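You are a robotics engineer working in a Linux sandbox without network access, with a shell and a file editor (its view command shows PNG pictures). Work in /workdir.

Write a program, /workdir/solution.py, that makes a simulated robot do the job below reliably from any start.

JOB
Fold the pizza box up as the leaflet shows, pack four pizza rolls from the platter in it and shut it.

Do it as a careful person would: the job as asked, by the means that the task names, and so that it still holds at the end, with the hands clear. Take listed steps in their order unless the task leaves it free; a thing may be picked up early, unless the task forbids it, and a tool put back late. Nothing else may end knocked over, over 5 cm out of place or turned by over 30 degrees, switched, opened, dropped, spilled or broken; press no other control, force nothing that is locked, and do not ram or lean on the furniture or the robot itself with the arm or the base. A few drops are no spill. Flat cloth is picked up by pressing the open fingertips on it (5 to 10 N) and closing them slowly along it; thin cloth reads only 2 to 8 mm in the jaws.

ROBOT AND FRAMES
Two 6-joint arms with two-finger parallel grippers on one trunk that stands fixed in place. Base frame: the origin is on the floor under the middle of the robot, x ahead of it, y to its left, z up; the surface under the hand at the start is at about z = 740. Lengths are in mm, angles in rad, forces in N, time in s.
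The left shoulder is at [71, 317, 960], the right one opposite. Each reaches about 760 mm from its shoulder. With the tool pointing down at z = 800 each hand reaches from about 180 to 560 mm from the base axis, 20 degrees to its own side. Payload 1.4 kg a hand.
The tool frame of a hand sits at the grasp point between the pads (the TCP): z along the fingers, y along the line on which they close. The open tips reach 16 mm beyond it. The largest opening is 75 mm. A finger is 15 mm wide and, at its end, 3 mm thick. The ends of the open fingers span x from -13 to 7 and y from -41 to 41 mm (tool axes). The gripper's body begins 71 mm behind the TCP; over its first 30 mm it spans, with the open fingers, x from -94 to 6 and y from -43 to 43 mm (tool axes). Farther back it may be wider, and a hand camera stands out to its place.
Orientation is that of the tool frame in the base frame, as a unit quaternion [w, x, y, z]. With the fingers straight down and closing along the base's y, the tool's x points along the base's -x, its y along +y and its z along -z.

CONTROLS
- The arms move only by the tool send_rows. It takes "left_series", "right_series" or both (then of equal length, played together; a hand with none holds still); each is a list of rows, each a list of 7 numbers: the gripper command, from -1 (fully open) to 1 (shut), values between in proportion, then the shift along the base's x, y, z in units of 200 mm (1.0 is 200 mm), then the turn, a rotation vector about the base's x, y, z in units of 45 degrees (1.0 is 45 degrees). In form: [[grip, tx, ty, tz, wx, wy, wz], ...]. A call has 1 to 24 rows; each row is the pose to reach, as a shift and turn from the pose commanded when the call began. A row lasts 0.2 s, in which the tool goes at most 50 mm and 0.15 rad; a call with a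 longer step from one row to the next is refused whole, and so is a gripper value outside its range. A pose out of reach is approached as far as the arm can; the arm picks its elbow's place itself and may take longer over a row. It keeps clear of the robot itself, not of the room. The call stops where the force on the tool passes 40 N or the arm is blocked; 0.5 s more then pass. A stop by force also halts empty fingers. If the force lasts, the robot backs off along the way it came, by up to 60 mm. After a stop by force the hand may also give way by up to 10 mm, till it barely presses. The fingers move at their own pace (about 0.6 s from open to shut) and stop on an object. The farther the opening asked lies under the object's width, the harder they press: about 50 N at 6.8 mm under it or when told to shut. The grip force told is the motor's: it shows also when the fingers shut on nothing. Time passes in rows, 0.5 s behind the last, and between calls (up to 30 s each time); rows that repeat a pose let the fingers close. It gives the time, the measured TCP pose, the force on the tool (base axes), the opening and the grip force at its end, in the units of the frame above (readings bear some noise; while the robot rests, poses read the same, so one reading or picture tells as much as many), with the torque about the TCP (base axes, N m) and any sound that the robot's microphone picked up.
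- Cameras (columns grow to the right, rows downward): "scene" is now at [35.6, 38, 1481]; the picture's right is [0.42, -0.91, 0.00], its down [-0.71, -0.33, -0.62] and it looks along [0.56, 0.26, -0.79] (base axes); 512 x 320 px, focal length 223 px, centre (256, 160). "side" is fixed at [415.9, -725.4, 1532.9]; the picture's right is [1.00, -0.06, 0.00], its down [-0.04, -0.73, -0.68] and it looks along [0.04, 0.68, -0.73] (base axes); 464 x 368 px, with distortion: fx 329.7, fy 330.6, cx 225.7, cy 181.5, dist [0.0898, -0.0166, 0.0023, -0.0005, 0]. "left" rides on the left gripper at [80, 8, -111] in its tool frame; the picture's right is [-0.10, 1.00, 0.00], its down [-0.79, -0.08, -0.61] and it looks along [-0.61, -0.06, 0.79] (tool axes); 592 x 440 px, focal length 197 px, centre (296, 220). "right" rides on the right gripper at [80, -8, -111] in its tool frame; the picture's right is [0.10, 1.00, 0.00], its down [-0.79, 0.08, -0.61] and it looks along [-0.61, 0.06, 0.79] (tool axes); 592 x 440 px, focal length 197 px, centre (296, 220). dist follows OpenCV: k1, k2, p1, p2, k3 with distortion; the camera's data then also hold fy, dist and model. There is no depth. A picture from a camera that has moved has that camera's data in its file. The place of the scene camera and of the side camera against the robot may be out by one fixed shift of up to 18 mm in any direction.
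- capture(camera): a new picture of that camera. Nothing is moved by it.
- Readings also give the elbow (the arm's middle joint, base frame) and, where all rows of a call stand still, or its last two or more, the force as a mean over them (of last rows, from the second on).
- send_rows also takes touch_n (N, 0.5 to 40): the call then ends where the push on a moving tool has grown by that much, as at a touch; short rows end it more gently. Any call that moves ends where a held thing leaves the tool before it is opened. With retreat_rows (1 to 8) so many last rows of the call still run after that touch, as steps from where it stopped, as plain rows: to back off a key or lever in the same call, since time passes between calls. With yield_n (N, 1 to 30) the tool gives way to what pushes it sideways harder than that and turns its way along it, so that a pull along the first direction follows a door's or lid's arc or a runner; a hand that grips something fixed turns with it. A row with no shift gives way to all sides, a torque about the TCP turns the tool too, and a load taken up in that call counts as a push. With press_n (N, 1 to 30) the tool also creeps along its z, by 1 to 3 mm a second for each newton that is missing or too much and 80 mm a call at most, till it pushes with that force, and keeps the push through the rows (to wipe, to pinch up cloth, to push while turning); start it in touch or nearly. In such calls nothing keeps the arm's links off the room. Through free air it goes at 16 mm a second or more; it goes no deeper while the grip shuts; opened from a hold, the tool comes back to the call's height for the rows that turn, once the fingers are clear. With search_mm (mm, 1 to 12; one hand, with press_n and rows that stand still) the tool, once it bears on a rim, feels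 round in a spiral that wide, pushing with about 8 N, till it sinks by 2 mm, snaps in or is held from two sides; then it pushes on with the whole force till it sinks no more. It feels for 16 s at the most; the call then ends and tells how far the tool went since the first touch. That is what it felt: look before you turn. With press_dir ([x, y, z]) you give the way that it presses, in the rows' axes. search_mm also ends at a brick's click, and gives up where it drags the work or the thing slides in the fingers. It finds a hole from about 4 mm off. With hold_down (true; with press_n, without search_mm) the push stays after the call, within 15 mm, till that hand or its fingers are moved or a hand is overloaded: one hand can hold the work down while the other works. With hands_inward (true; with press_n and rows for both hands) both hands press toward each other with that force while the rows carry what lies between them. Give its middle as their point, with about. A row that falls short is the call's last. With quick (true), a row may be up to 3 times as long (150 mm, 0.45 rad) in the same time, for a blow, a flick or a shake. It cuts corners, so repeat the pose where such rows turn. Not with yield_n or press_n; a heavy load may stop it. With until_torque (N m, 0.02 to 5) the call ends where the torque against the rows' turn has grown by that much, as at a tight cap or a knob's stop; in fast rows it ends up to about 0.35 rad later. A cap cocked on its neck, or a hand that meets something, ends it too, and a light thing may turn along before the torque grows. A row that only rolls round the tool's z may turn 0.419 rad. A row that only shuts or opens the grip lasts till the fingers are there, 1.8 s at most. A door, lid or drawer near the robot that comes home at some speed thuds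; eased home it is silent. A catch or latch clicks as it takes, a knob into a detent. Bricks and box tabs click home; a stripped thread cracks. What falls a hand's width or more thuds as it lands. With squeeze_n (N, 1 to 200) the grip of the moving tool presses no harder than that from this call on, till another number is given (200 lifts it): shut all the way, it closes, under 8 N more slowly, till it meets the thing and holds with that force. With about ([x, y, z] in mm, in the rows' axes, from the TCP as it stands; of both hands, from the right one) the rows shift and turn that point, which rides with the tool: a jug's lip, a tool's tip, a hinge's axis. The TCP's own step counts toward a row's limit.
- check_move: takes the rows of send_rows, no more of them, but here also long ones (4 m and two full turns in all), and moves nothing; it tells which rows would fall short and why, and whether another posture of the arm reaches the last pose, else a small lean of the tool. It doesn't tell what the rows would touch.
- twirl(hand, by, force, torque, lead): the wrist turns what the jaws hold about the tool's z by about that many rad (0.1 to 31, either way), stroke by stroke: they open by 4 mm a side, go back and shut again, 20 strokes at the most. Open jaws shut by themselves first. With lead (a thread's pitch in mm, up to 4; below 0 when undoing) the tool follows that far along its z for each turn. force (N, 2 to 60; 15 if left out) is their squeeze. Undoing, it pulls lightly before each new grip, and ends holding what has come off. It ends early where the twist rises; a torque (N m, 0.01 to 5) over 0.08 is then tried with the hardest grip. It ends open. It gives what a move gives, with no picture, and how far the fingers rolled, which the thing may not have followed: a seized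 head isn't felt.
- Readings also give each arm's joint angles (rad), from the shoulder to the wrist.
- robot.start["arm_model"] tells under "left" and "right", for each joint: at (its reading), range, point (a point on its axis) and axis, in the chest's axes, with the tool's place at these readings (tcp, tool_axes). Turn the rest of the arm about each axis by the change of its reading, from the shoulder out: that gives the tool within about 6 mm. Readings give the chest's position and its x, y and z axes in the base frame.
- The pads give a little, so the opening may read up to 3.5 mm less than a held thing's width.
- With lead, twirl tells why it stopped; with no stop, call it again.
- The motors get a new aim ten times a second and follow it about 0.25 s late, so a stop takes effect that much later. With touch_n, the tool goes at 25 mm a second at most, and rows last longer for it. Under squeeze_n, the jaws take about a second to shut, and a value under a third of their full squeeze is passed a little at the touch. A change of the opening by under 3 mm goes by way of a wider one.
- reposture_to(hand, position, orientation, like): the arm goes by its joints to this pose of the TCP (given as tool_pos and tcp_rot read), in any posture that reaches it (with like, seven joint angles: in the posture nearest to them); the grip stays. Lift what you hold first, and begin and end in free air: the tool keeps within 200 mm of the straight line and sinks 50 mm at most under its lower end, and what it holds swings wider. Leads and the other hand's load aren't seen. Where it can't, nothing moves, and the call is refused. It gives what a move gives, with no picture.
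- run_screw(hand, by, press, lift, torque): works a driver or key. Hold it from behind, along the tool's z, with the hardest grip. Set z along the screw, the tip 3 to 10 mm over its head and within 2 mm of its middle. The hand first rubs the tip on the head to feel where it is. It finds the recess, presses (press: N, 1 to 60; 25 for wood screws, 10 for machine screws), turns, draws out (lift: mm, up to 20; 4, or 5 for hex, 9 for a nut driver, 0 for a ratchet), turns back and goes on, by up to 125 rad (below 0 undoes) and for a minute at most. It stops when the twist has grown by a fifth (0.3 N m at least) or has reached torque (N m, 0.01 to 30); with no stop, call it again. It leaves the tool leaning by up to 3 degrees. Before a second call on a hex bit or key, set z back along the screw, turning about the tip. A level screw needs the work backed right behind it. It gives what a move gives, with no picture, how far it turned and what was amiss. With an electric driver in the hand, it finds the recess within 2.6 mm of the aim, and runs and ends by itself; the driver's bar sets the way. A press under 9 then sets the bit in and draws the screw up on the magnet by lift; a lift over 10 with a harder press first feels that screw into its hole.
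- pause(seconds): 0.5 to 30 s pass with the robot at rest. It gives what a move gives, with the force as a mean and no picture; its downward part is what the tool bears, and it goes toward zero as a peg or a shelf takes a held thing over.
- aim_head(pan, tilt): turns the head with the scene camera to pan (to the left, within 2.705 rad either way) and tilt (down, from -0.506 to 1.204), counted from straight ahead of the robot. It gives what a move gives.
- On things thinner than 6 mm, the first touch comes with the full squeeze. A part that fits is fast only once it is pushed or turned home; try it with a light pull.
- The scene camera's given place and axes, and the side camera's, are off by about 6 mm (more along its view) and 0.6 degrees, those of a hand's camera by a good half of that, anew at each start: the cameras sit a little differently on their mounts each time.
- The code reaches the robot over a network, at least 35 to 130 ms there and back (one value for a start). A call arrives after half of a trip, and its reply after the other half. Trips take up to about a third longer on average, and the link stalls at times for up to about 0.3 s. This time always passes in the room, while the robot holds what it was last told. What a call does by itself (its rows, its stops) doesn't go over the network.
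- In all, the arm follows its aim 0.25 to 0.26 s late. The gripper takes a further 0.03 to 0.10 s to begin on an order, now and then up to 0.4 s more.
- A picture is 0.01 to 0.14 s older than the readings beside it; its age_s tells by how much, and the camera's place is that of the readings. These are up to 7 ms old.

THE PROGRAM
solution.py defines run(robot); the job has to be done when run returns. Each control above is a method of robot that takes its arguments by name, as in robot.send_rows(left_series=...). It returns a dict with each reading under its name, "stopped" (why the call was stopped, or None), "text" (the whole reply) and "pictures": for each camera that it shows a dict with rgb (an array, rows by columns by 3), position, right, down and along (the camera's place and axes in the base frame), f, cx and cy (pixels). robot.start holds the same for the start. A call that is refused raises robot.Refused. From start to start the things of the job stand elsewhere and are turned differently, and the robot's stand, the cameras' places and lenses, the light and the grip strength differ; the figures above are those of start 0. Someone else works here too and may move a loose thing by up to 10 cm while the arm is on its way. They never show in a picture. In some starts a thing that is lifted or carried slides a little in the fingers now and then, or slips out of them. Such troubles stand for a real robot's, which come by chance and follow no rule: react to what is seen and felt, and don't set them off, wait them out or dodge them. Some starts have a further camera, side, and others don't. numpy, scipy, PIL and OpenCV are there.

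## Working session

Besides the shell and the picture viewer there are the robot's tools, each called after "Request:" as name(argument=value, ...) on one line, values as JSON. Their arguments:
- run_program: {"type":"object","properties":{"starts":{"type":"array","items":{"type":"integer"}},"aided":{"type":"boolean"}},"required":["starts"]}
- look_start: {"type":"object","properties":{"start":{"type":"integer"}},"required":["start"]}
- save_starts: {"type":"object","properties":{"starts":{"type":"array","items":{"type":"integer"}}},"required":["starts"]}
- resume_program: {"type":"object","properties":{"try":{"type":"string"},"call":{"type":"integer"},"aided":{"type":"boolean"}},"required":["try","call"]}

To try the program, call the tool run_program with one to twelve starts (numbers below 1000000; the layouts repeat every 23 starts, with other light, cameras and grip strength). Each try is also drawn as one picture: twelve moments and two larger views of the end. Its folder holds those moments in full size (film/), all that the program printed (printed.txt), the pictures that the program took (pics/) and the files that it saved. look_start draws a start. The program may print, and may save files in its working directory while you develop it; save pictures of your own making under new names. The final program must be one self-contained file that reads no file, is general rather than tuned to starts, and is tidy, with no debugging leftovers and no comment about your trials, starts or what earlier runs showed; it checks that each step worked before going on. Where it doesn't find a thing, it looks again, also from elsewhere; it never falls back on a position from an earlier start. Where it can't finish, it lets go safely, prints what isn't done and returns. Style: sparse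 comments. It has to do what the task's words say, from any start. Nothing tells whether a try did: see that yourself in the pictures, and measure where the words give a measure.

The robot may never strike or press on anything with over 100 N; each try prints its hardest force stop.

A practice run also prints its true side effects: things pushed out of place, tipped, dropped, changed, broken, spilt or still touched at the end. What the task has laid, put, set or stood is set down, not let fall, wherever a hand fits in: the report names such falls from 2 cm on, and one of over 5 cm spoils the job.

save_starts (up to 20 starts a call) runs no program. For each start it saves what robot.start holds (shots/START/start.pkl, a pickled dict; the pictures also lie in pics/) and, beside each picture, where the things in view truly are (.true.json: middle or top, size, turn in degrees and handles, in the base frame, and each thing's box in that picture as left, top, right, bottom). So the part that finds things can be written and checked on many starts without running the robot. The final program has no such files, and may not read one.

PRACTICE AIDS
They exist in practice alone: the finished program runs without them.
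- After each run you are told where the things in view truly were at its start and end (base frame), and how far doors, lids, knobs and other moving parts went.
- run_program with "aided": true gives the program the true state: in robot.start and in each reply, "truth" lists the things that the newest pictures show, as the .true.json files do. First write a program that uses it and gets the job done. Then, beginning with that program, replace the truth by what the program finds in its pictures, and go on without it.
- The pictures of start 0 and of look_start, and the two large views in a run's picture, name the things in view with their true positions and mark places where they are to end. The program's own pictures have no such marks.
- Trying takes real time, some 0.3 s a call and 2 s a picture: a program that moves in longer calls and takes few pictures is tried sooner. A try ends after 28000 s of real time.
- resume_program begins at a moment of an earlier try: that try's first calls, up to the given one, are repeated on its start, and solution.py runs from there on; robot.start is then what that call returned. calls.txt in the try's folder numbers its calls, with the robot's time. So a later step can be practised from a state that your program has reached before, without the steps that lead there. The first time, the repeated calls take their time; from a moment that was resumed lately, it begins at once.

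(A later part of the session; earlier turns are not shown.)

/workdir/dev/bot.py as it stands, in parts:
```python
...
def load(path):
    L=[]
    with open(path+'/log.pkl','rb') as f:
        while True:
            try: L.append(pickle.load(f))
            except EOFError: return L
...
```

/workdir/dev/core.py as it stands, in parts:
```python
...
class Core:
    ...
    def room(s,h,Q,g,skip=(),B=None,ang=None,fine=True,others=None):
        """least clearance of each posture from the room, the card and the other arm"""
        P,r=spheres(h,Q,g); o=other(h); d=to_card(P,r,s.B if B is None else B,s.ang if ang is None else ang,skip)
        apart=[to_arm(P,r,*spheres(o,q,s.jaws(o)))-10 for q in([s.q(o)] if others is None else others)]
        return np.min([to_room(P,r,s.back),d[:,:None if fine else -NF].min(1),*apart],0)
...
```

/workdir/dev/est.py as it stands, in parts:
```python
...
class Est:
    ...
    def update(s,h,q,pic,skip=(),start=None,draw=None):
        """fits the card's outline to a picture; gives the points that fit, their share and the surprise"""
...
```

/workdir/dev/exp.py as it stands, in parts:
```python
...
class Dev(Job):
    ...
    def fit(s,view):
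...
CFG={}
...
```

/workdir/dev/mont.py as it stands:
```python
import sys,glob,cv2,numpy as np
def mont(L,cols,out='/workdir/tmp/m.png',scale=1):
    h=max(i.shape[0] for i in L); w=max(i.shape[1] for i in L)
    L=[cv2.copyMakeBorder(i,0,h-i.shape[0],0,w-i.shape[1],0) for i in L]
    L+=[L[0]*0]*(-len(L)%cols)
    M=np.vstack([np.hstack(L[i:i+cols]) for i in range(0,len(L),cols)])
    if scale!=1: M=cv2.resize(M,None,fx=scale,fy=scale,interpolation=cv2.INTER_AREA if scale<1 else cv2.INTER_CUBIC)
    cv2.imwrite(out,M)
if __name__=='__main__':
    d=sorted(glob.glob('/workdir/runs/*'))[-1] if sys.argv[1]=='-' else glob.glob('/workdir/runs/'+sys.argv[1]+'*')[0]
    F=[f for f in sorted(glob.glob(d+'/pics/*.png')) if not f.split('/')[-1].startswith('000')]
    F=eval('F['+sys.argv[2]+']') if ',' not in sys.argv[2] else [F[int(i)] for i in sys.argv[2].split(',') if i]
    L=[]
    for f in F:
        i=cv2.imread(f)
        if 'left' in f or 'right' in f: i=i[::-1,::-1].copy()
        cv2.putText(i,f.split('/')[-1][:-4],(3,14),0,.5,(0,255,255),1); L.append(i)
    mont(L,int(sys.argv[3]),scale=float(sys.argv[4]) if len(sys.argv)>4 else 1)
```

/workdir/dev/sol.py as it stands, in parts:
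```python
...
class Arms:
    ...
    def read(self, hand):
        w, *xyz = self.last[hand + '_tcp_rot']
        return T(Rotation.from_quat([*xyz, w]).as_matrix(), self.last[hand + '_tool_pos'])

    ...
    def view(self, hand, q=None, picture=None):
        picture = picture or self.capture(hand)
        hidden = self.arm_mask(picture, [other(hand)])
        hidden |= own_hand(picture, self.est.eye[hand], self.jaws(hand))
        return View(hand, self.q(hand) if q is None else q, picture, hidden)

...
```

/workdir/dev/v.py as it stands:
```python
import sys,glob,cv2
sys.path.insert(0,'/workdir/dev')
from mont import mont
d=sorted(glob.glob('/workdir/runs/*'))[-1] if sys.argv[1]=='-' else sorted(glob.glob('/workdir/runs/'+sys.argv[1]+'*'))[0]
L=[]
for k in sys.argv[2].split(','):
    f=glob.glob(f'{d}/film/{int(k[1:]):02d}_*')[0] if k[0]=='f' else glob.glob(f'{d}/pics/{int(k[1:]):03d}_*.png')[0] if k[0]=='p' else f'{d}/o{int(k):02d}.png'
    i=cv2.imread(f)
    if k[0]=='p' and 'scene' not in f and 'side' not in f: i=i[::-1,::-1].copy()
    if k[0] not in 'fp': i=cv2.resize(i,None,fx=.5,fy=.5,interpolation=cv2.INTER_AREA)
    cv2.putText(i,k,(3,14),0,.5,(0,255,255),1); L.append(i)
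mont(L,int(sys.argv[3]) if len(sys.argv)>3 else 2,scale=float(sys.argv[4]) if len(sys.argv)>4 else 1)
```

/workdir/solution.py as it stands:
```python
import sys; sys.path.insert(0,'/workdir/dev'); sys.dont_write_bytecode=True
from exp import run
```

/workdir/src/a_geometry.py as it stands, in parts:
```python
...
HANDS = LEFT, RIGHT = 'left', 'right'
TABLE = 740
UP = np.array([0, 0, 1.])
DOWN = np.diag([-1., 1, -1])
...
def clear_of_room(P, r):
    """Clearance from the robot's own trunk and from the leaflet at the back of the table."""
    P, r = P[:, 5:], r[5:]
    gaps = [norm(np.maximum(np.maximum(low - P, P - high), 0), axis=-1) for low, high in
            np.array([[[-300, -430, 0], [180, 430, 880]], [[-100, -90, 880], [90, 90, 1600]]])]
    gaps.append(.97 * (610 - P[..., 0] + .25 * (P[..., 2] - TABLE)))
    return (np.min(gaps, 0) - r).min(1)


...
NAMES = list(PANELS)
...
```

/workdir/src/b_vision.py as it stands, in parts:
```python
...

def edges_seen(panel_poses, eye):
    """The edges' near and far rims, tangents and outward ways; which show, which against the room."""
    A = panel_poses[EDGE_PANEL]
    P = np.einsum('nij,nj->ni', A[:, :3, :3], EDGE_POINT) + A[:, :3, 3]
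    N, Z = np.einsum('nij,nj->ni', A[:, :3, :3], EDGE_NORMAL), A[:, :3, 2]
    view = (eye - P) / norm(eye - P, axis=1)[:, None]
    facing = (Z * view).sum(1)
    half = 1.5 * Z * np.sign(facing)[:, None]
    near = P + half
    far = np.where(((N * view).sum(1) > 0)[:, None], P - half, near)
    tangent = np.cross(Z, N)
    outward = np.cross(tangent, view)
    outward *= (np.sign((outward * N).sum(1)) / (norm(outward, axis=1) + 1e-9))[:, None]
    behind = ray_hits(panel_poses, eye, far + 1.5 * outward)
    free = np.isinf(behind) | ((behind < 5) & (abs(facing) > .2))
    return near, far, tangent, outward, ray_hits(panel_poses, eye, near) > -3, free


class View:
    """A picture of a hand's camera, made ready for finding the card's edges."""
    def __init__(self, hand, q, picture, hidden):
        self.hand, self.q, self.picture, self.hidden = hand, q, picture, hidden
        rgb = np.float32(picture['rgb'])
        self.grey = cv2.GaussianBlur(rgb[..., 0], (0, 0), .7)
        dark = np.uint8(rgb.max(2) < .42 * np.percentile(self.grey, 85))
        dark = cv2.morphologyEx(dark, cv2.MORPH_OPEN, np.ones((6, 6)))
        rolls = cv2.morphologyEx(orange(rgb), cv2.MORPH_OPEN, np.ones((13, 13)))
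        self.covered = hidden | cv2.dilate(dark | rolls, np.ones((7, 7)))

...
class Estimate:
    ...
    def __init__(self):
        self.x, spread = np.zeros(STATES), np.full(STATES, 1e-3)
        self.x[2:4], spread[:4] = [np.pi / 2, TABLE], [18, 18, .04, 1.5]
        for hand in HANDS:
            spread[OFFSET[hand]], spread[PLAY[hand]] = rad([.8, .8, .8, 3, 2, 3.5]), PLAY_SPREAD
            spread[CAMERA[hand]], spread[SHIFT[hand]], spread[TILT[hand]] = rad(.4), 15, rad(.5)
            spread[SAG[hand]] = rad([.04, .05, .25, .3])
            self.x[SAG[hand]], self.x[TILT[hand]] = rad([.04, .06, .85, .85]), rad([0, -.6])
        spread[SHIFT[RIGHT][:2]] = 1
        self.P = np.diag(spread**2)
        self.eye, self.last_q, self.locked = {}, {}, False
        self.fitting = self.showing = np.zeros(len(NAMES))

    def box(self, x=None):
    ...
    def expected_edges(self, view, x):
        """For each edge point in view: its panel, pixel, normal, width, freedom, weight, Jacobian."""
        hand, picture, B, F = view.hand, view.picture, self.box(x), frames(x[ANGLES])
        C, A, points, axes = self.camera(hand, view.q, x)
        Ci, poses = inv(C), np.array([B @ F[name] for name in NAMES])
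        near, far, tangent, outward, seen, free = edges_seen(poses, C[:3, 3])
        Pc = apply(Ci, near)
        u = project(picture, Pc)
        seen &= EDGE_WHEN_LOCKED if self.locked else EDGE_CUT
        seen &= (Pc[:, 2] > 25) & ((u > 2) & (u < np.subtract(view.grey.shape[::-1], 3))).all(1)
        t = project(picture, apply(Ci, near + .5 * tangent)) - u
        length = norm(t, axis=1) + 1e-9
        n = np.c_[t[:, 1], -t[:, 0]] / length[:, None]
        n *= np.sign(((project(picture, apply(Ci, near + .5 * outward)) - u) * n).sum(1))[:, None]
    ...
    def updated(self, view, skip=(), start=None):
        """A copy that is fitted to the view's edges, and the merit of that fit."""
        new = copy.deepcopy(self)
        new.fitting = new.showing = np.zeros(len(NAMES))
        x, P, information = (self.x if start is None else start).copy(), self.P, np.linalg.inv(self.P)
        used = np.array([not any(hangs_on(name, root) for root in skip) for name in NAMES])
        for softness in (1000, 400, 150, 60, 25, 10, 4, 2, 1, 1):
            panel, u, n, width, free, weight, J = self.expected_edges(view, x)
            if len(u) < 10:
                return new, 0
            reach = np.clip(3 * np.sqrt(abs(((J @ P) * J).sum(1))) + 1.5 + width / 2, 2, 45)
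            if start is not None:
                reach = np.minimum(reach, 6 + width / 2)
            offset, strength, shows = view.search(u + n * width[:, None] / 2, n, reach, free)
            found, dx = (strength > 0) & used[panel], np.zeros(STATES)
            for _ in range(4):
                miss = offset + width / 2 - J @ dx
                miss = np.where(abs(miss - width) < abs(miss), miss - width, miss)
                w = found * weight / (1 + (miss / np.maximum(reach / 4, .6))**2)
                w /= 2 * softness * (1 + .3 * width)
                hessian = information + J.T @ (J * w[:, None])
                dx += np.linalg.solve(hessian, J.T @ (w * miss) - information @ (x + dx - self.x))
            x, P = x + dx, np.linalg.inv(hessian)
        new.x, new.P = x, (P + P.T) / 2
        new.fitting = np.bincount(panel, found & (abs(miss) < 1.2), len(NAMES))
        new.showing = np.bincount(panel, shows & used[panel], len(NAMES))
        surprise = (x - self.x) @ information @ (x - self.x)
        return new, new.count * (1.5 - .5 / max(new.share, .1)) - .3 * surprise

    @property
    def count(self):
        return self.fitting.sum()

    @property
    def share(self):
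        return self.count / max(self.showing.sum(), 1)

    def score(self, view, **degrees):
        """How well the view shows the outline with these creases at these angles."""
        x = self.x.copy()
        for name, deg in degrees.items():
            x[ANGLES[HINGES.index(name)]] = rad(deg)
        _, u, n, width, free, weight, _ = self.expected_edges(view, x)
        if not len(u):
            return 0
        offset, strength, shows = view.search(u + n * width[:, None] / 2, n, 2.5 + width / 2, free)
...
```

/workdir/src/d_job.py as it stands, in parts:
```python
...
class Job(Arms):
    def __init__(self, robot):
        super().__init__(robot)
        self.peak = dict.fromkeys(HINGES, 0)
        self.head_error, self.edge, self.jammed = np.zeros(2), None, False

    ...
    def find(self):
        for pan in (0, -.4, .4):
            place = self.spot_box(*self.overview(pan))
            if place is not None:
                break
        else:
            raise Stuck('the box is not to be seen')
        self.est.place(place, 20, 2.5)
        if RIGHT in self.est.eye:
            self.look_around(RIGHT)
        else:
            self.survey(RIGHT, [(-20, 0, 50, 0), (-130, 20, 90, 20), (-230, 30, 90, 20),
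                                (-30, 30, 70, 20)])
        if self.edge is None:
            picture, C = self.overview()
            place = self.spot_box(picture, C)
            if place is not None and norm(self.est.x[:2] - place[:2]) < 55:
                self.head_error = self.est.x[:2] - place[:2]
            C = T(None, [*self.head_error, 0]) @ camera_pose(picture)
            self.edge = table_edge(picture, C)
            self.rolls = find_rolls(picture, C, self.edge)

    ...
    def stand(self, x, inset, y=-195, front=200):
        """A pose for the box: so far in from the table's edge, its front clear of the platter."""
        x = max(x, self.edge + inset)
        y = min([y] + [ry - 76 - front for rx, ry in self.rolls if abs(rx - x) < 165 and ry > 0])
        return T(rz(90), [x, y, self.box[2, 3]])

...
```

```bash
cd /workdir; dev/o
```

```text
MARK find 0 t0 box[354 -84 741],1,0 
MARK sides 16 t30 box[354 -84 741],1,0 
 28 t51 pinch fS 86  | box[355 -83 741],1,0 fS=8
  look 8 r look:1040<pinch<fold [41, 52, 52, 43] n65 s0.72 hand[ 1.2 -0.2  1.8] box[-10.1  -0.7   1. ] fS:17/18 LOST
 42 t67 pinch fS 85.2  | box[343 -85 741],2,0 fS=18
 59 t88 crimp fS True | box[350 -86 741],3,0 fS=75
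 69 t99 shift  | box[ 413 -191  742],0,0 fS=75
 79 t111 pinch nS 86  | box[ 412 -191  742],0,0 fS=75 nS=4
 90 t123 pinch nS 85.2  | box[ 420 -193  741],-1,0 fS=75 nS=16
 103 t141 crimp nS True | box[ 418 -196  741],-1,0 fS=74 nS=67
  look 20 r look:1040<approach<squeeze [123, 122, 122, 120, 26, -8, -41] n156 s0.70 hand[0.4 0.5 0.8] box[-0.3 -0.8 -0.1]  
 114 t157 squeeze nS  | box[ 421 -197  741],-1,0 fS=74 nS=72
MARK ears 114 t157 box[ 421 -197  741],-1,0 fS=74 nS=72
  look 24 l survey:1070<ears [149, 137, 137, -143, -127, -120, -105] n189 s0.71 hand[-0.4 -1.9  0.4] box[ 0.2 -0.1 -0.1]  
 138 t204 ear nFE  | box[ 417 -197  742],-2,0 fS=74 nFE=84 nS=72
  look 28 r look:1040<approach<ear [160, 165, 155, 166, 149, 16, -62] n204 s0.70 hand[-0.9  1.7  1. ] box[ 0.2 -0.6 -0.2]  
 150 t226 ear fFE  | box[ 420 -197  741],-2,0 fFE=84 fS=75 nFE=84 nS=72
  look 30 r look:1040<approach<ear [61, 57, 55, 61, 47, -16, 56] n92 s0.60 hand[-0.5 -0.1 -0. ] box[-1.2 -1.2 -0.5]  LOST
  look 32 r look:1040<approach<ear [58, 62, 62, 60, 50, -23, -16] n92 s0.61 hand[-0.8  1.6  0.9] box[-1.7 -1.6 -0.5]  LOST
  look 34 r look:1040<approach<ear [62, 64, 61, 65, 55, -23, -17] n95 s0.61 hand[-0.6  2.1  0.6] box[-1.1 -1.1 -0.1]  LOST
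  look 36 r look:1040<approach<ear [65, 66, 60, 63, 61, -26, -17] n95 s0.62 hand[-0.4  1.2  0.6] box[-1.2 -0.  -0.3]  LOST
While trying to turn the ears in: the box is no longer where it was.
   at 166 approach:962<ear:1419<turn_in:1437<ears:1454<attempt:1781
  look 40 r look:1040<approach<ear [64, 65, 65, 63, 60, -3, -11] n95 s0.62 hand[-0.3  1.9 -0.7] box[-2.8  1.7 -0. ]  LOST
  look 42 r look:1040<approach<ear [43, 50, 48, 47, 48, -15, 52] n86 s0.58 hand[ 1.4 -3.   1. ] box[ 4.5 -5.8 -1.4]  LOST
  look 44 r look:1040<approach<ear [58, 58, 56, 58, 50, -18, -31] n90 s0.59 hand[-0.1  1.8  0.7] box[-0.7 -1.  -0.2]  LOST
  look 46 r look:1040<approach<ear [53, 52, 48, 56, 44, -25, -15] n89 s0.57 hand[0.3 2.6 0. ] box[0.2 0.5 0.1]  LOST
While trying to turn the ears in: the box is no longer where it was.
   at 195 approach:962<ear:1419<turn_in:1437<ears:1454<attempt:1781
 213 t357 shift  | box[ 414 -192  741],0,0 fFE=84 fS=75 nFE=84 nS=72
  look 52 r look:1040<approach<ear [57, 59, 54, 56, 50, -39, -56] n91 s0.59 hand[-1.2  0.6  0.7] box[-0.9 -2.6 -0.2]  LOST
  look 54 r look:1040<approach<ear [64, 56, 63, 54, 50, -16, -42] n94 s0.61 hand[-0.5  1.4  0.1] box[-1.1 -2.2 -0.2]  LOST
  look 56 r look:1040<approach<ear [54, 56, 62, 53, 48, -22, -20] n92 s0.61 hand[-1.2  1.2 -0.2] box[-1.9 -2.8 -0.4]  LOST
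  look 58 r look:1040<approach<ear [59, 61, 55, 52, 41, -8, -22] n92 s0.60 hand[0.2 0.4 0.1] box[-0.4 -1.9 -0.1]  LOST
While trying to turn the ears in: the box is no longer where it was.
   at 234 approach:962<ear:1419<turn_in:1437<ears:1454<attempt:1781
EXIT
END 234 398.7 box[ 414 -192  741],0,0 fFE=84 fS=75 nFE=84 nS=72
```

```bash
cd /workdir; ls -l --time-style=full-iso runs/069_start24/{ck_find.pkl,out.txt}; python3 dev/v.py - 8,30,20,24 2 1.3
```

```text
-rw-r--r-- 1 agent agent 43285 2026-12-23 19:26:50.461439146 +0000 runs/069_start24/ck_find.pkl
-rw-r--r-- 1 agent agent  3215 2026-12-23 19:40:54.124207766 +0000 runs/069_start24/out.txt
```

View /workdir/tmp/m.png

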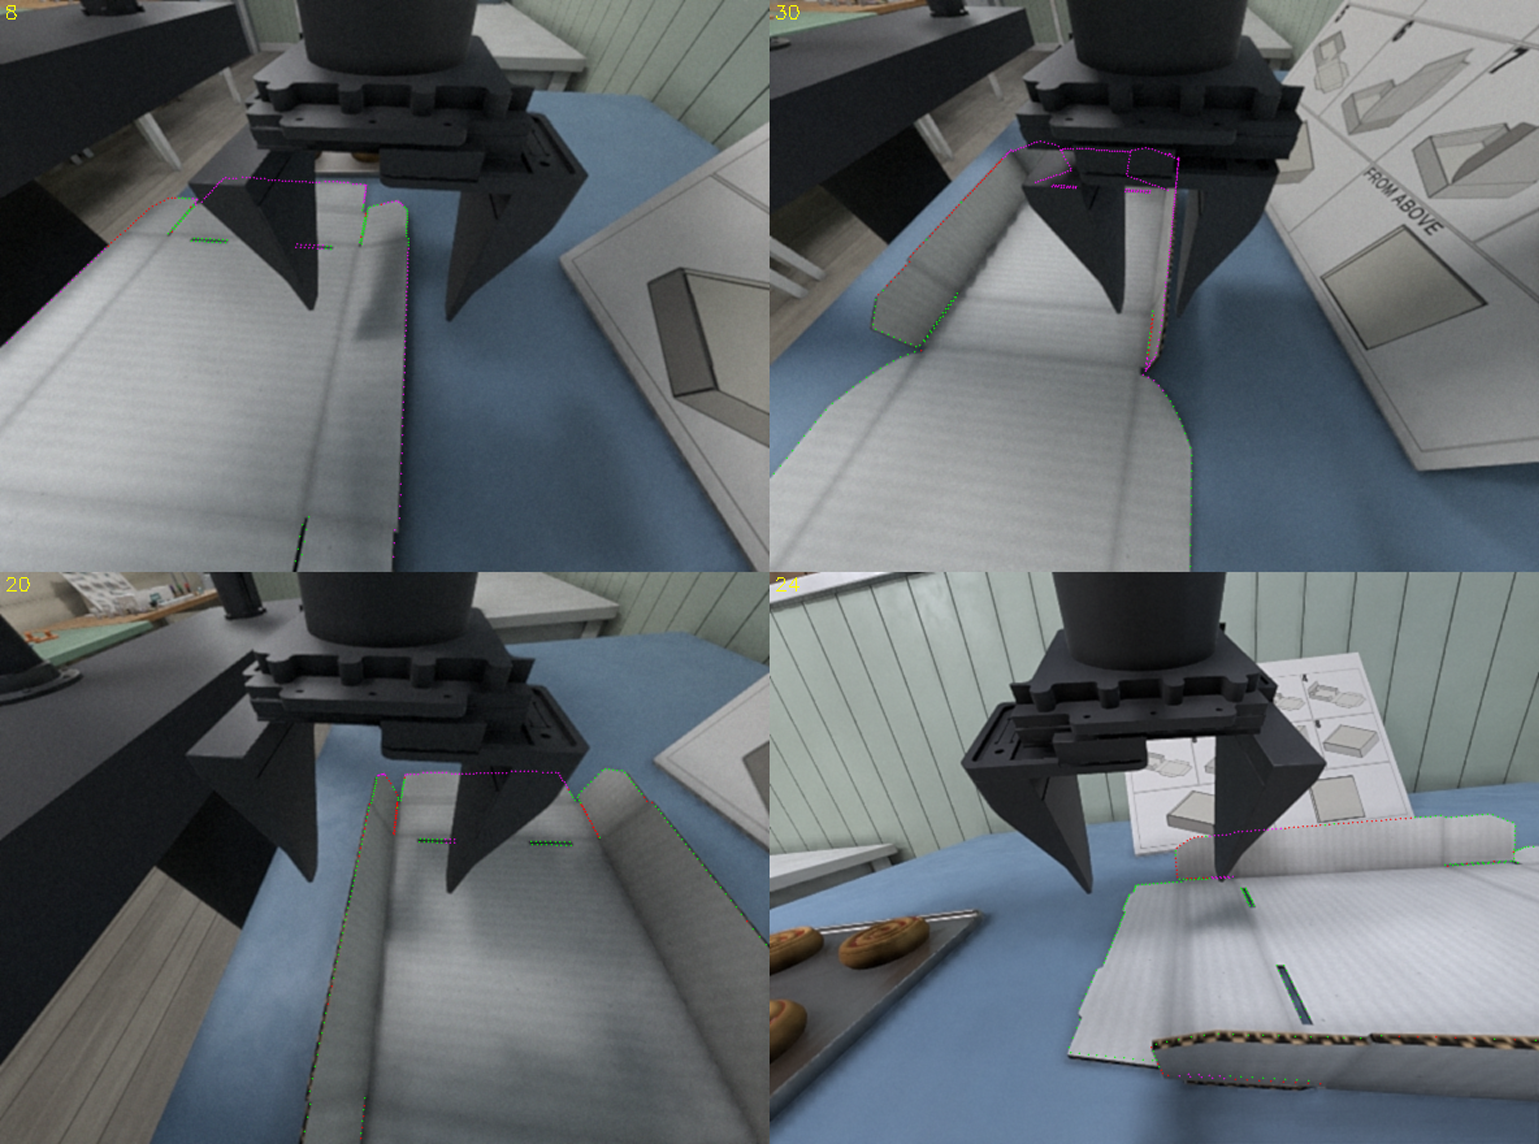

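```bash
cd /workdir; for d in runs/06[0-8]*; do echo $d $(stat -c %y $d/solution.py | cut -c12-19) $(stat -c %y $d/out.txt | cut -c12-19) $(stat -c %w $d/out.txt | cut -c12-19) $(tail -1 $d/calls.txt); done; grep -o 'cpu[0-9]*' runs/069_start24/trace.txt | tr -d cpu | awk '{s+=$1} END {print s, NR}'; nproc; ps aux --sort=-%cpu | head -5; head -60 runs/069_start24/trace.txt | cut -c1-190
```

```text
runs/060_start58 18:18:28 18:21:03 18:18:29 436 624.5 s send_rows
runs/061_start58 18:22:05 18:29:33 18:24:24 549 789.5 s capture
runs/062_start58 18:31:21 18:38:13 18:33:52 572 847.5 s pause
runs/063_start58 18:40:31 18:45:02 18:41:43 575 849.6 s pause
runs/064_start58 18:47:23 18:50:26 18:47:24 575 849.2 s pause
runs/065_start58 18:52:36 18:54:48 18:52:37 576 851.1 s pause
runs/066_start3 18:59:21 19:00:30 18:59:22 25 34.6 s capture
runs/066_start8 18:59:22 19:00:34 18:59:23 27 37.6 s capture
runs/067_start58 19:08:39 19:09:04 19:08:43 233 322.8 s capture
runs/068_start58 19:10:42 19:11:16 19:10:46 236 326.0 s capture
29 11
2
USER       PID %CPU %MEM    VSZ   RSS TTY      STAT START   TIME COMMAND
agent     9685  5.5  0.0   6068  3344 ?        S    19:41   0:00 bash /dev/fd/3
root      7910  0.3  0.0      0     0 ?        I    17:40   0:23 [kdamond.0]
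root         1  0.2  0.3  66576 13900 ?        S<Ll 07:25   1:55 /process_api --firecracker-init --addr 0.0.0.0:2024 --max-ws-buffer-size 32768 --block-local-connections --log-vsock-port 5002 --control-vsock-port 5001 --listen-vsock-port 2024 --tcp-readiness-only --auth-required
1 t3.4 travel:925<park<overview l14 [ 609.3 -214.4  193.6] g75.0/0 F[-4.  2. -1.] box[354 -84 741],1,0  
2 t6.7 travel:925<park<overview r13 [-337.4 -377.9  195.8] g75.0/0 F[-0. -5.  1.] box[354 -84 741],1,0  
3 t9.9 travel:925<park<overview r13 [-612.9 -214.3  193.4] g75.0/0 F[-3. -2.  2.] box[354 -84 741],1,0  
4 aim_head {'pan': 0, 'tilt': 1.0} overview:1106<find 
5 capture {'camera': 'scene'} overview:1107<find 
6 t19.2 travel:925<viewpoint<survey r22 [-21.1  -0.6  51.9] g75.0/0 F[-2.  6.  2.] box[354 -84 741],1,0  cpu3
7 capture {'camera': 'right'} survey:1064<find 
8 t21.2 travel:925<viewpoint<survey r6 [-128.7   26.    93.4] g75.0/0 F[-1. -0. -1.] box[354 -84 741],1,0  
9 capture {'camera': 'right'} survey:1064<find 
10 t23.4 travel:925<viewpoint<survey r7 [-225.2   33.8   92.2] g75.0/0 F[-1. -4. -1.] box[354 -84 741],1,0  
11 capture {'camera': 'right'} survey:1064<find 
12 t25.2 travel:925<viewpoint<survey r5 [-25.6  36.5  74.3] g75.0/0 F[-0.  0.  1.] box[354 -84 741],1,0  
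13 capture {'camera': 'right'} survey:1064<find 
  look 1 r survey:1070<find [195] n204 s0.94 hand[-22.2 -17.8   1.9] box[-29.   20.9   0.7]  
  look 2 r survey:1070<find [356] n359 s0.98 hand[2.  2.1 0. ] box[ 0.6  3.1 -0.9]  
  look 3 r survey:1070<find [187] n187 s1.00 hand[-0.7  1.2 -1.2] box[-1.2 -0.8 -0.3]  
  look 4 r survey:1070<find [347] n354 s0.96 hand[-1.2 -1.3  0.8] box[ 0.6  0.1 -0.3]  
14 t29.5 travel:925<park<overview r13 [-520.7  117.   191.2] g75.0/0 F[-1. -2.  0.] box[354 -84 741],1,0  
15 aim_head {'pan': 0, 'tilt': 1.0} overview:1106<find 
16 capture {'camera': 'scene'} overview:1107<find 
17 t39.1 travel:925<approach<pinch r23 [  -0.4 -106.8   47.9] g75.0/0 F[-3.  5.  1.] box[354 -84 741],1,0  cpu3
18 capture {'camera': 'right'} look:1040<approach<pinch 
  look 5 r look:1040<approach<pinch [177] n180 s0.97 hand[-0.2  0.8 -0.4] box[ 0.8  0.7 -0.2]  
19 t40.2 exact:852<pinch<fold r1 [   1.3 -106.4   13.1] g75.0/0 F[-4.  7.  2.] box[354 -84 741],1,0  
20 t41.0 exact:852<pinch<fold r1 [  -0.8 -108.2   10.5] g75.0/0 F[-2.  3.  0.] box[354 -84 741],1,0  
21 t41.8 exact:852<pinch<fold r1 [   0.5 -109.7   10.4] g75.0/0 F[-2.  1.  1.] box[354 -84 741],1,0  
22 t43.6 pinch:1254<fold<sides r6 [   3.4 -108.6   -3.2] g74.7/0 F[ 2. -1. 20.] box[354 -84 741],1,0  
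23 t45.0 pinch:1255<fold<sides r3 [   3.2 -109.5   -3.8] g62.7/8 F[ 1. -0. 19.] box[357 -84 741],1,0  
24 t47.2 pinch:1256<fold<sides r5 [  2.7 -93.2   8.3] g45.0/0 F[-0. -1. 14.] box[357 -84 741],1,0 fS=8 
25 t48.4 pinch:1257<fold<sides r2 [  3.7 -92.8   8.1] g45.0/0 F[-0. -2. 13.] box[357 -84 741],0,0 fS=8 
26 t49.6 pinch:1258<fold<sides r3 [   2.8 -108.7   22. ] g73.8/0 F[-3.  2.  4.] box[357 -84 741],1,0 fS=8 
27 t51.1 pinch:1259<fold<sides r4 [   0.4 -110.7   46.6] g74.1/0 F[-4.  8. -0.] box[355 -83 741],1,0 fS=8 
28 capture {'camera': 'right'} look:1040<pinch<fold 
  look 6 r look:1040<pinch<fold [72, 147] n152 s0.94 hand[-0.6 -0.1  0.1] box[0.4 0.4 0.1] fS:7/8 
29 t52.4 travel:925<approach<pinch r1 [   0.8 -108.8   46.5] g74.1/0 F[-3.  6.  0.] box[355 -83 741],1,0 fS=8 
30 capture {'camera': 'right'} look:1040<approach<pinch 
  look 7 r look:1040<approach<pinch [151] n155 s0.95 hand[ 0.4  0.1 -0.6] box[ 0.5  0.3 -0. ]  
31 t53.5 exact:852<pinch<fold r1 [  -0.5 -107.9   11.7] g74.1/0 F[ 3. -3.  0.] box[355 -83 741],1,0 fS=8 
32 t54.3 exact:852<pinch<fold r1 [   0.3 -107.6   11.6] g74.1/0 F[-2.  2.  1.] box[355 -83 741],1,0 fS=8 
33 t55.1 exact:852<pinch<fold r1 [   0.8 -109.1   10.4] g74.1/0 F[0. 1. 1.] box[355 -83 741],1,0 fS=8 
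34 t56.9 pinch:1254<fold<sides r6 [   4.2 -108.4   -3.2] g73.8/0 F[ 3. -3. 20.] box[355 -83 741],1,0 fS=8 
35 t58.7 pinch:1255<fold<sides r3 [   5.  -109.7   -4.5] g58.2/11 F[-3.  1. 19.] box[358 -83 741],1,0 fS=8 
36 t60.4 pinch:1256<fold<sides r5 [  5.4 -98.5   9.2] g49.8/4 F[-1. -4. 14.] box[353 -84 741],1,0 fS=41 
37 t61.4 pinch:1257<fold<sides r2 [  5.1 -97.5   8.3] g44.1/8 F[ 1. -3. 13.] box[348 -85 741],1,0 fS=36 
38 t62.6 pinch:1258<fold<sides r3 [   2.7 -110.4   22. ] g73.8/0 F[-2.  1.  3.] box[344 -85 741],2,0 fS=18 
39 t64.2 pinch:1259<fold<sides r4 [   0.8 -109.4   46.4] g74.1/0 F[-5.  9.  1.] box[343 -85 741],2,0 fS=18 
40 capture {'camera': 'right'} look:1040<pinch<fold 
  look 8 r look:1040<pinch<fold [41, 52, 52, 43] n65 s0.72 hand[ 1.2 -0.2  1.8] box[-10.1  -0.7   1. ] fS:17/18 LOST
41 t66.7 travel:925<viewpoint<look_around r5 [ -6.4  31.5 130.9] g74.1/0 F[-2.  1. -0.] box[343 -85 741],2,0 fS=18 
42 capture {'camera': 'right'} look_around:1052<look<pinch 
  look 9 r look_around:1052<look<pinch [151, 233] n234 s1.00 hand[-0.1 -0.5 -0.6] box[-12.3  -0.8   1.4] fS:18/18 
43 t69.5 travel:925<approach<crimp r5 [   0.5 -133.9   46.1] g30.3/0 F[-2.  4.  0.] box[343 -85 741],2,0 fS=18 
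44 capture {'camera': 'right'} look:1040<approach<crimp 
  look 10 r look:1040<approach<crimp [106, 105, 111] n122 s0.83 hand[-2.4 -3.  -1.8] box[4.6 2.5 0.2]  
45 t71.3 exact:852<crimp<fold r1 [  -3.1 -120.2   24.4] g42.3/0 F[-0. -2. -0.] box[343 -85 741],2,0 fS=18 
46 t72.1 exact:852<crimp<fold r1 [   1.7 -124.6   30.4] g42.3/0 F[ 5. -8. -1.] box[343 -85 741],2,0 fS=18 
47 t72.9 exact:852<crimp<fold r1 [  -0.3 -118.9   23.3] g42.3/0 F[ 5. -8. -1.] box[343 -85 741],2,0 fS=18 
48 t73.7 exact:852<crimp<fold r1 [   1.  -121.3   27.2] g42.3/0 F[-2.  2. -0.] box[343 -85 741],2,0 fS=18 
49 t74.5 exact:852<crimp<fold r1 [   2.4 -121.9    8.6] g42.3/0 F[ 3. -7. -1.] box[343 -85 741],2,0 fS=18 
50 t75.3 exact:852<crimp<fold r1 [   1.6 -120.1    3.9] g42.3/0 F[ 2. -4.  1.] box[343 -85 741],2,0 fS=14 
```

```bash
cd /workdir; cat > tmp/dk.py <<'EOF'
import sys,pickle,glob; sys.path.insert(0,'/workdir/dev')
from sol import *
from mont import mont
from bot import load
L=[]
pics=[pickle.load(open(f'runs/069_start24/v{k:02d}.pkl','rb'))[4] for k in (8,30)]
for r in ('061_start58','066_start3','066_start8'):
    P=[p for n,kw,x in load('runs/'+r) if n=='capture' for c,p in x['pictures'].items() if c!='scene']
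    pics+=[P[len(P)//2]]
import glob
for r in sorted(glob.glob('runs/*start12'))[-1:]+sorted(glob.glob('runs/*start35'))[-1:]+sorted(glob.glob('runs/*start1'))[-2:]:
    P=[p for n,kw,x in load(r) if n=='capture' for c,p in x['pictures'].items() if c!='scene']
    if P: pics+=[P[len(P)//2]]
for p in pics:
    rgb=np.float32(p['rgb']); grey=cv2.GaussianBlur(rgb[...,0],(0,0),.7)
    dark=rgb.max(2)<.42*np.percentile(grey,85)
    R,G,B=cv2.GaussianBlur(rgb,(0,0),1.5).transpose(2,0,1)
    blue=(B-R)/(B+R+10); own=np.median(blue[400:435,270:320])
    im=p['rgb'][...,::-1].copy(); im[dark&(blue<own+.08)]=(0,0,255); im[dark&(blue>=own+.08)]=(0,255,0)
    print(own, np.percentile(blue[dark],[10,50,90,97]))
    L.append(im[::-1,::-1])
mont(L,3,scale=.7)
EOF
python3 tmp/dk.py
```

```text
0.05349807 [0.0088098  0.06423897 0.09596904 0.14876545]
0.0714252 [0.01765899 0.0744068  0.10599032 0.17575123]
-0.042348772 [-0.12665204 -0.03633607 -0.00234894  0.04831883]
0.09276373 [0.03054025 0.08146188 0.10856805 0.12308027]
-0.032178037 [-0.0539205  -0.02591216  0.06355091  0.09648713]
0.036261823 [-0.05308707  0.03046356  0.14411951  0.15294947]
0.020526782 [-0.08648805  0.01049036  0.03800853  0.0723863 ]
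0.1436891 [0.03622874 0.09877456 0.14742403 0.17659037]
```

View /workdir/tmp/m.png

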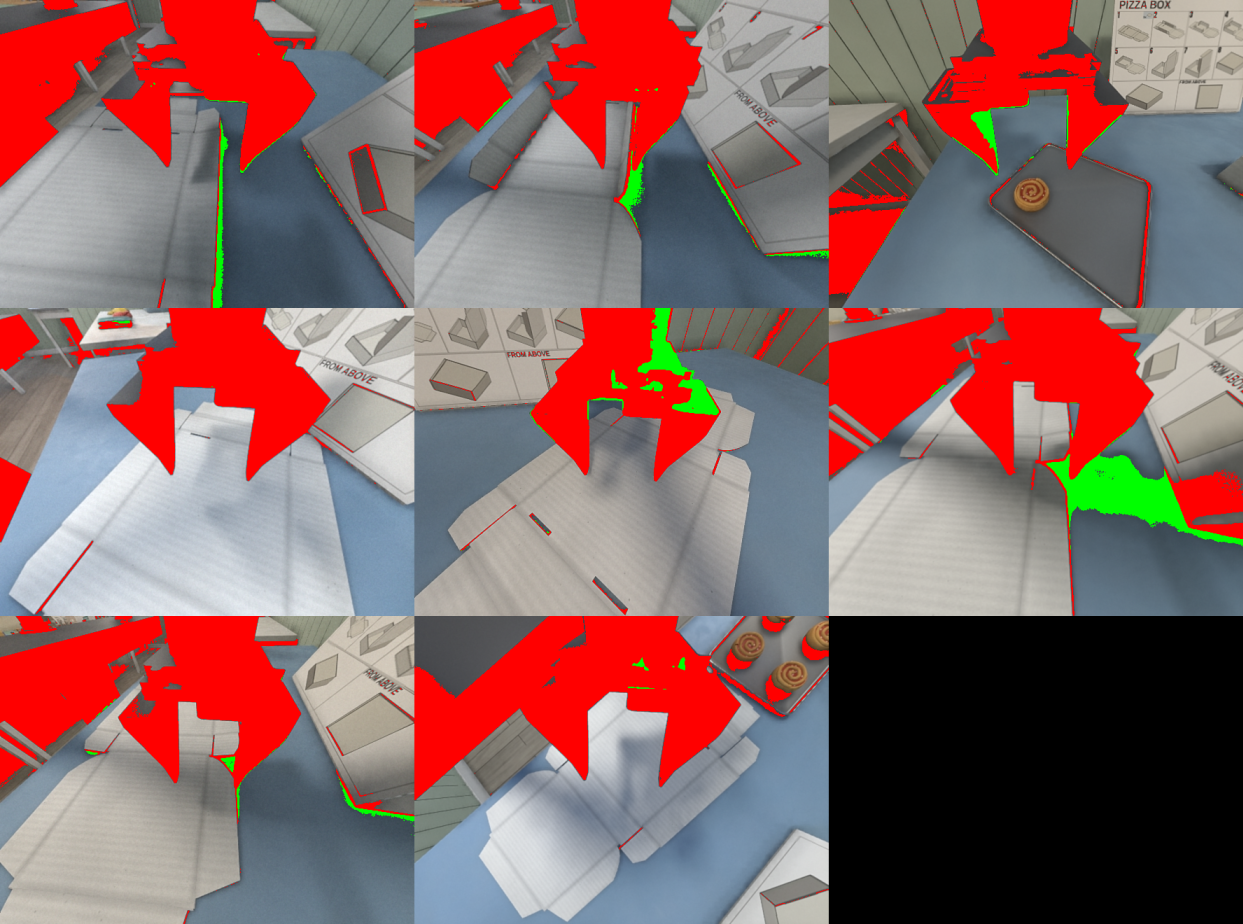

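```bash
cd /workdir; python3 - <<'EOF'
import re
p='src/b_vision.py'; s=open(p).read()
def rep(a,b,n=1):
    global s
    assert s.count(a)==n,(a,s.count(a)); s=s.replace(a,b)
rep("""        dark = np.uint8(rgb.max(2) < .42 * np.percentile(self.grey, 85))
""","""        R, _, B = cv2.GaussianBlur(rgb, (0, 0), 1.5).transpose(2, 0, 1)
        blue = (B - R) / (B + R + 10)
        neutral = blue < np.median(blue[-40:-5, 270:320]) + .08
        dark = np.uint8(neutral & (rgb.max(2) < .42 * np.percentile(self.grey, 85)))
""")
rep('''def edges_seen(panel_poses, eye):
    """The edges' near and far rims, tangents and outward ways; which show, which against the room."""''',
'''def edges_seen(panel_poses, eye, edge):
    """The edges' near and far rims, tangents and outward ways; which show, which against the table."""''')
rep("""    free = np.isinf(behind) | ((behind < 5) & (abs(facing) > .2))
""","""    ground = eye[0] + view[:, 0] * (TABLE - eye[2]) / np.maximum(view[:, 2], 1e-3)
    free = np.isinf(behind) & (ground > edge) & (ground < LEAFLET)
    free |= (behind < 5) & (abs(facing) > .2)
""")
rep("edges_seen(poses, C[:3, 3])","edges_seen(poses, C[:3, 3], self.edge)")
rep("""        self.eye, self.last_q, self.locked = {}, {}, False
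        self.fitting = self.showing = np.zeros(len(NAMES))
""","""        self.eye, self.last_q, self.locked, self.edge = {}, {}, False, 0
        self.fitting = self.showing = np.zeros(len(NAMES))
        self.count = self.share = 0
""")
rep("""        new.fitting = new.showing = np.zeros(len(NAMES))
""","""        new.count = new.share = 0
""")
rep("""        new.fitting = np.bincount(panel, found & (abs(miss) < 1.2), len(NAMES))
        new.showing = np.bincount(panel, shows & used[panel], len(NAMES))
""","""        fits, shows = found & (abs(miss) < 1.2), shows & used[panel]
        new.fitting, new.showing = (np.bincount(panel, w, len(NAMES)) for w in (fits, shows))
        new.count = fits.sum()
        new.share = new.count / max(new.count + (shows & ~fits) @ np.where(free, 1, .4), 1)
""")
rep("""    @property
    def count(self):
        return self.fitting.sum()

    @property
    def share(self):
        return self.count / max(self.showing.sum(), 1)

""","")
open(p,'w').write(s)
p='src/a_geometry.py'; s=open(p).read()
rep("TABLE = 740\n","TABLE, LEAFLET = 740, 610\n")
rep("(610 - P[..., 0]","(LEAFLET - P[..., 0]")
open(p,'w').write(s)
p='src/d_job.py'; s=open(p).read()
rep("self.head_error, self.edge, self.jammed = np.zeros(2), None, False","self.head_error = np.zeros(2)")
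rep("if self.edge is None:","if not self.est.edge:")
s=s.replace("self.edge","self.est.edge")
rep("[ry - 76 - front for rx, ry in self.rolls if abs(rx - x) < 165 and ry > 0]","[b - 76 - front for a, b in self.rolls if abs(a - x) < 165 and b > 0]")
open(p,'w').write(s)
EOF
dev/mk; cat > dev/refit.py <<'EOF'
import sys,pickle,glob; sys.path.insert(0,'/workdir/dev'); sys.dont_write_bytecode=True
import exp
from exp import *
class R: start=None; tr=open('/dev/null','w')
def refit(f,edge=None):
    est,un,hand,q,pic,hidden,fresh=pickle.load(open(f,'rb'))
    if edge: est.edge=edge
    j=Dev.__new__(Dev); j.robot=R(); j.robot.fresh=fresh; j.est=est; j.unsure=un; j.k=int(f.split('/v')[-1][:-4])-1
    j.fit(View(hand,q,pic,hidden)); return j
if __name__=='__main__':
    import os
    d=sorted(glob.glob('/workdir/runs/'+sys.argv[1]+'*'))[0]; os.makedirs('/workdir/runs_tmp',exist_ok=True); os.chdir('/workdir/runs_tmp'); CFG.update(dump=0,loud=1)
    F=sorted(glob.glob(d+'/v*.pkl')) if sys.argv[2]=='all' else [f'{d}/v{int(k):02d}.pkl' for k in sys.argv[2].split(',')]
    for f in F: refit(f,int(sys.argv[3]) if len(sys.argv)>3 else None)
EOF
time python3 dev/refit.py 069 all 210 | cut -c1-150 | head -36
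```

```text
  look 1 r  [222] n227 s0.98 hand[-22.2 -17.8   1.9] box[-29.   20.9   0.7]  
  look 2 r  [367] n370 s0.99 hand[2.  2.1 0. ] box[ 0.6  3.1 -0.9]  
  look 3 r  [195] n196 s0.99 hand[-0.6  1.3 -1.2] box[-0.9 -0.5 -0.3]  
  look 4 r  [361] n364 s0.98 hand[-1.1 -1.2  0.8] box[ 0.7  0.1 -0.3]  
  look 5 r  [184] n185 s1.00 hand[-0.2  0.8 -0.4] box[ 0.8  0.7 -0.2]  
  look 6 r  [79, 167] n169 s0.98 hand[-0.6 -0.1  0.1] box[0.4 0.4 0. ] fS:7/8 
  look 7 r  [173] n175 s0.98 hand[ 0.4  0.1 -0.6] box[ 0.5  0.3 -0. ]  
  look 8 r  [13, 31, 45, 60, 145] n151 s0.93 hand[-1.7  3.9  0.4] box[-13.1   1.5   1.4] fS:18/18 
  look 9 r  [151, 233] n234 s1.00 hand[-0.1 -0.5 -0.6] box[-12.3  -0.8   1.4] fS:18/18 
  look 10 r  [132] n148 s0.86 hand[-2.5 -3.  -2. ] box[4.6 2.5 0.2]  
  look 11 r  [136, 166] n173 s0.94 hand[3.2 3.2 1. ] box[ 3.8 -4.8  0.9] fS:74/75 
  look 12 r  [168] n181 s0.88 hand[ 0.1  0.2 -0.2] box[0.4 0.2 0.1]  
  look 13 r  [197] n209 s0.90 hand[ 0.9 -0.  -0. ] box[ 3.6 -0.5 -0.1]  
  look 14 r  [187] n197 s0.92 hand[-0.7 -1.9 -0.3] box[-1.3  1.8 -0.1]  
  look 15 r  [100, 189] n195 s0.94 hand[-0.4  0.2 -0.1] box[-1.5  0.7 -0. ] nS:3/4 
  look 16 r  [186] n194 s0.92 hand[ 0.1  0.4 -0. ] box[-0.2 -0.1 -0. ]  
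  look 17 r  [84, 151] n164 s0.88 hand[-0.8 -0.1 -0.1] box[ 6.3 -1.7 -0.9] nS:24/16 
  look 18 r  [167] n177 s0.90 hand[-0.3 -0.  -0.1] box[ 0.  -0.3  0. ] nS:22/16 
  look 19 r  [110, 112, 83, 175] n195 s0.83 hand[ 0.5  0.9 -0.1] box[-0.4 -1.8  0.1] nS:66/67 
  look 20 r  [124, 123, 123, 121, 27, -8, -40] n156 s0.71 hand[0.4 0.5 0.8] box[-0.3 -0.8 -0.1]  
  look 21 r  [69, 80, 50, 133] n161 s0.74 hand[ 0.2 -0.3  0.4] box[ 1.9  0.7 -0.2] nS:71/72 
  look 22 l  [282] n305 s0.87 hand[-20.7  10.5  -5.3] box[ 1.1 -1.  -0.3]  
  look 23 l  [287] n315 s0.85 hand[ 1.8 -2.7  0.2] box[ 0.5 -1.4 -0.4]  
  look 24 l  [175, 176, 175] n199 s0.81 hand[-0.3 -1.9  0.5] box[ 0.2 -0.1 -0.1]  
  look 25 l  [342] n375 s0.86 hand[1.7 2.5 2.2] box[0.  0.5 0.3]  
  look 26 r  [117, 119, 122] n138 s0.77 hand[-0.5 -0.2 -0.9] box[-1.3 -1.7 -0.1]  
  look 27 r  [176, 175, 176, 195] n222 s0.80 hand[-0.3  0.1 -0.4] box[-3.6 -0.3 -0.3] nFE:85/84 
  look 28 r  [168, 173, 164] n208 s0.73 hand[-0.9  1.7  0.9] box[ 0.2 -0.6 -0.2]  
  look 29 r  [147, 170] n182 s0.89 hand[ 0.9 -0.6  0.1] box[ 2.4 -1.3  0.2] fFE:82/84 
  look 30 r  [80, 81, 83, 79, 68, -17, -6] n115 s0.63 hand[0.4 1.1 0.8] box[-0.5 -0.5 -0.2]  
  look 31 r  [152, 152, 153] n179 s0.77 hand[ 0.8  0.1 -0.5] box[0.2 1.4 0.1]  
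  look 32 r  [82, 83, 89, 87, 78, -52, -16] n116 s0.63 hand[-0.1  1.9  1.3] box[-0.9 -1.9 -0.3]  
  look 33 r  [151, 151, 150] n178 s0.77 hand[ 0.7 -0.  -0.2] box[-0.3 -1.  -0.3]  
  look 34 r  [86, 86, 84, 86, 78, -60, -16] n116 s0.66 hand[-0.6  1.6  0.8] box[-0.9 -1.4 -0.2]  
  look 35 r  [158, 157, 156] n183 s0.79 hand[ 0.2  0.2 -0. ] box[-0.  -0.5  0.2]  
  look 36 r  [74, 71, 71, 74, 73, -19, -9] n104 s0.64 hand[0.1 1.2 0.8] box[-0.5 -0.6 -0.2]  LOST
real	0m41.359s
user	1m6.119s
sys	0m1.005s
```

```bash
cd /workdir; python3 - <<'EOF'
import cv2,sys
sys.path.insert(0,'dev')
from mont import mont
a=cv2.imread('runs_tmp/o20.png')[250:880,400:1184]; b=cv2.imread('runs_tmp/o30.png')[180:700,100:800]
mont([a,b],2)
EOF
```

```text
(no output)
```

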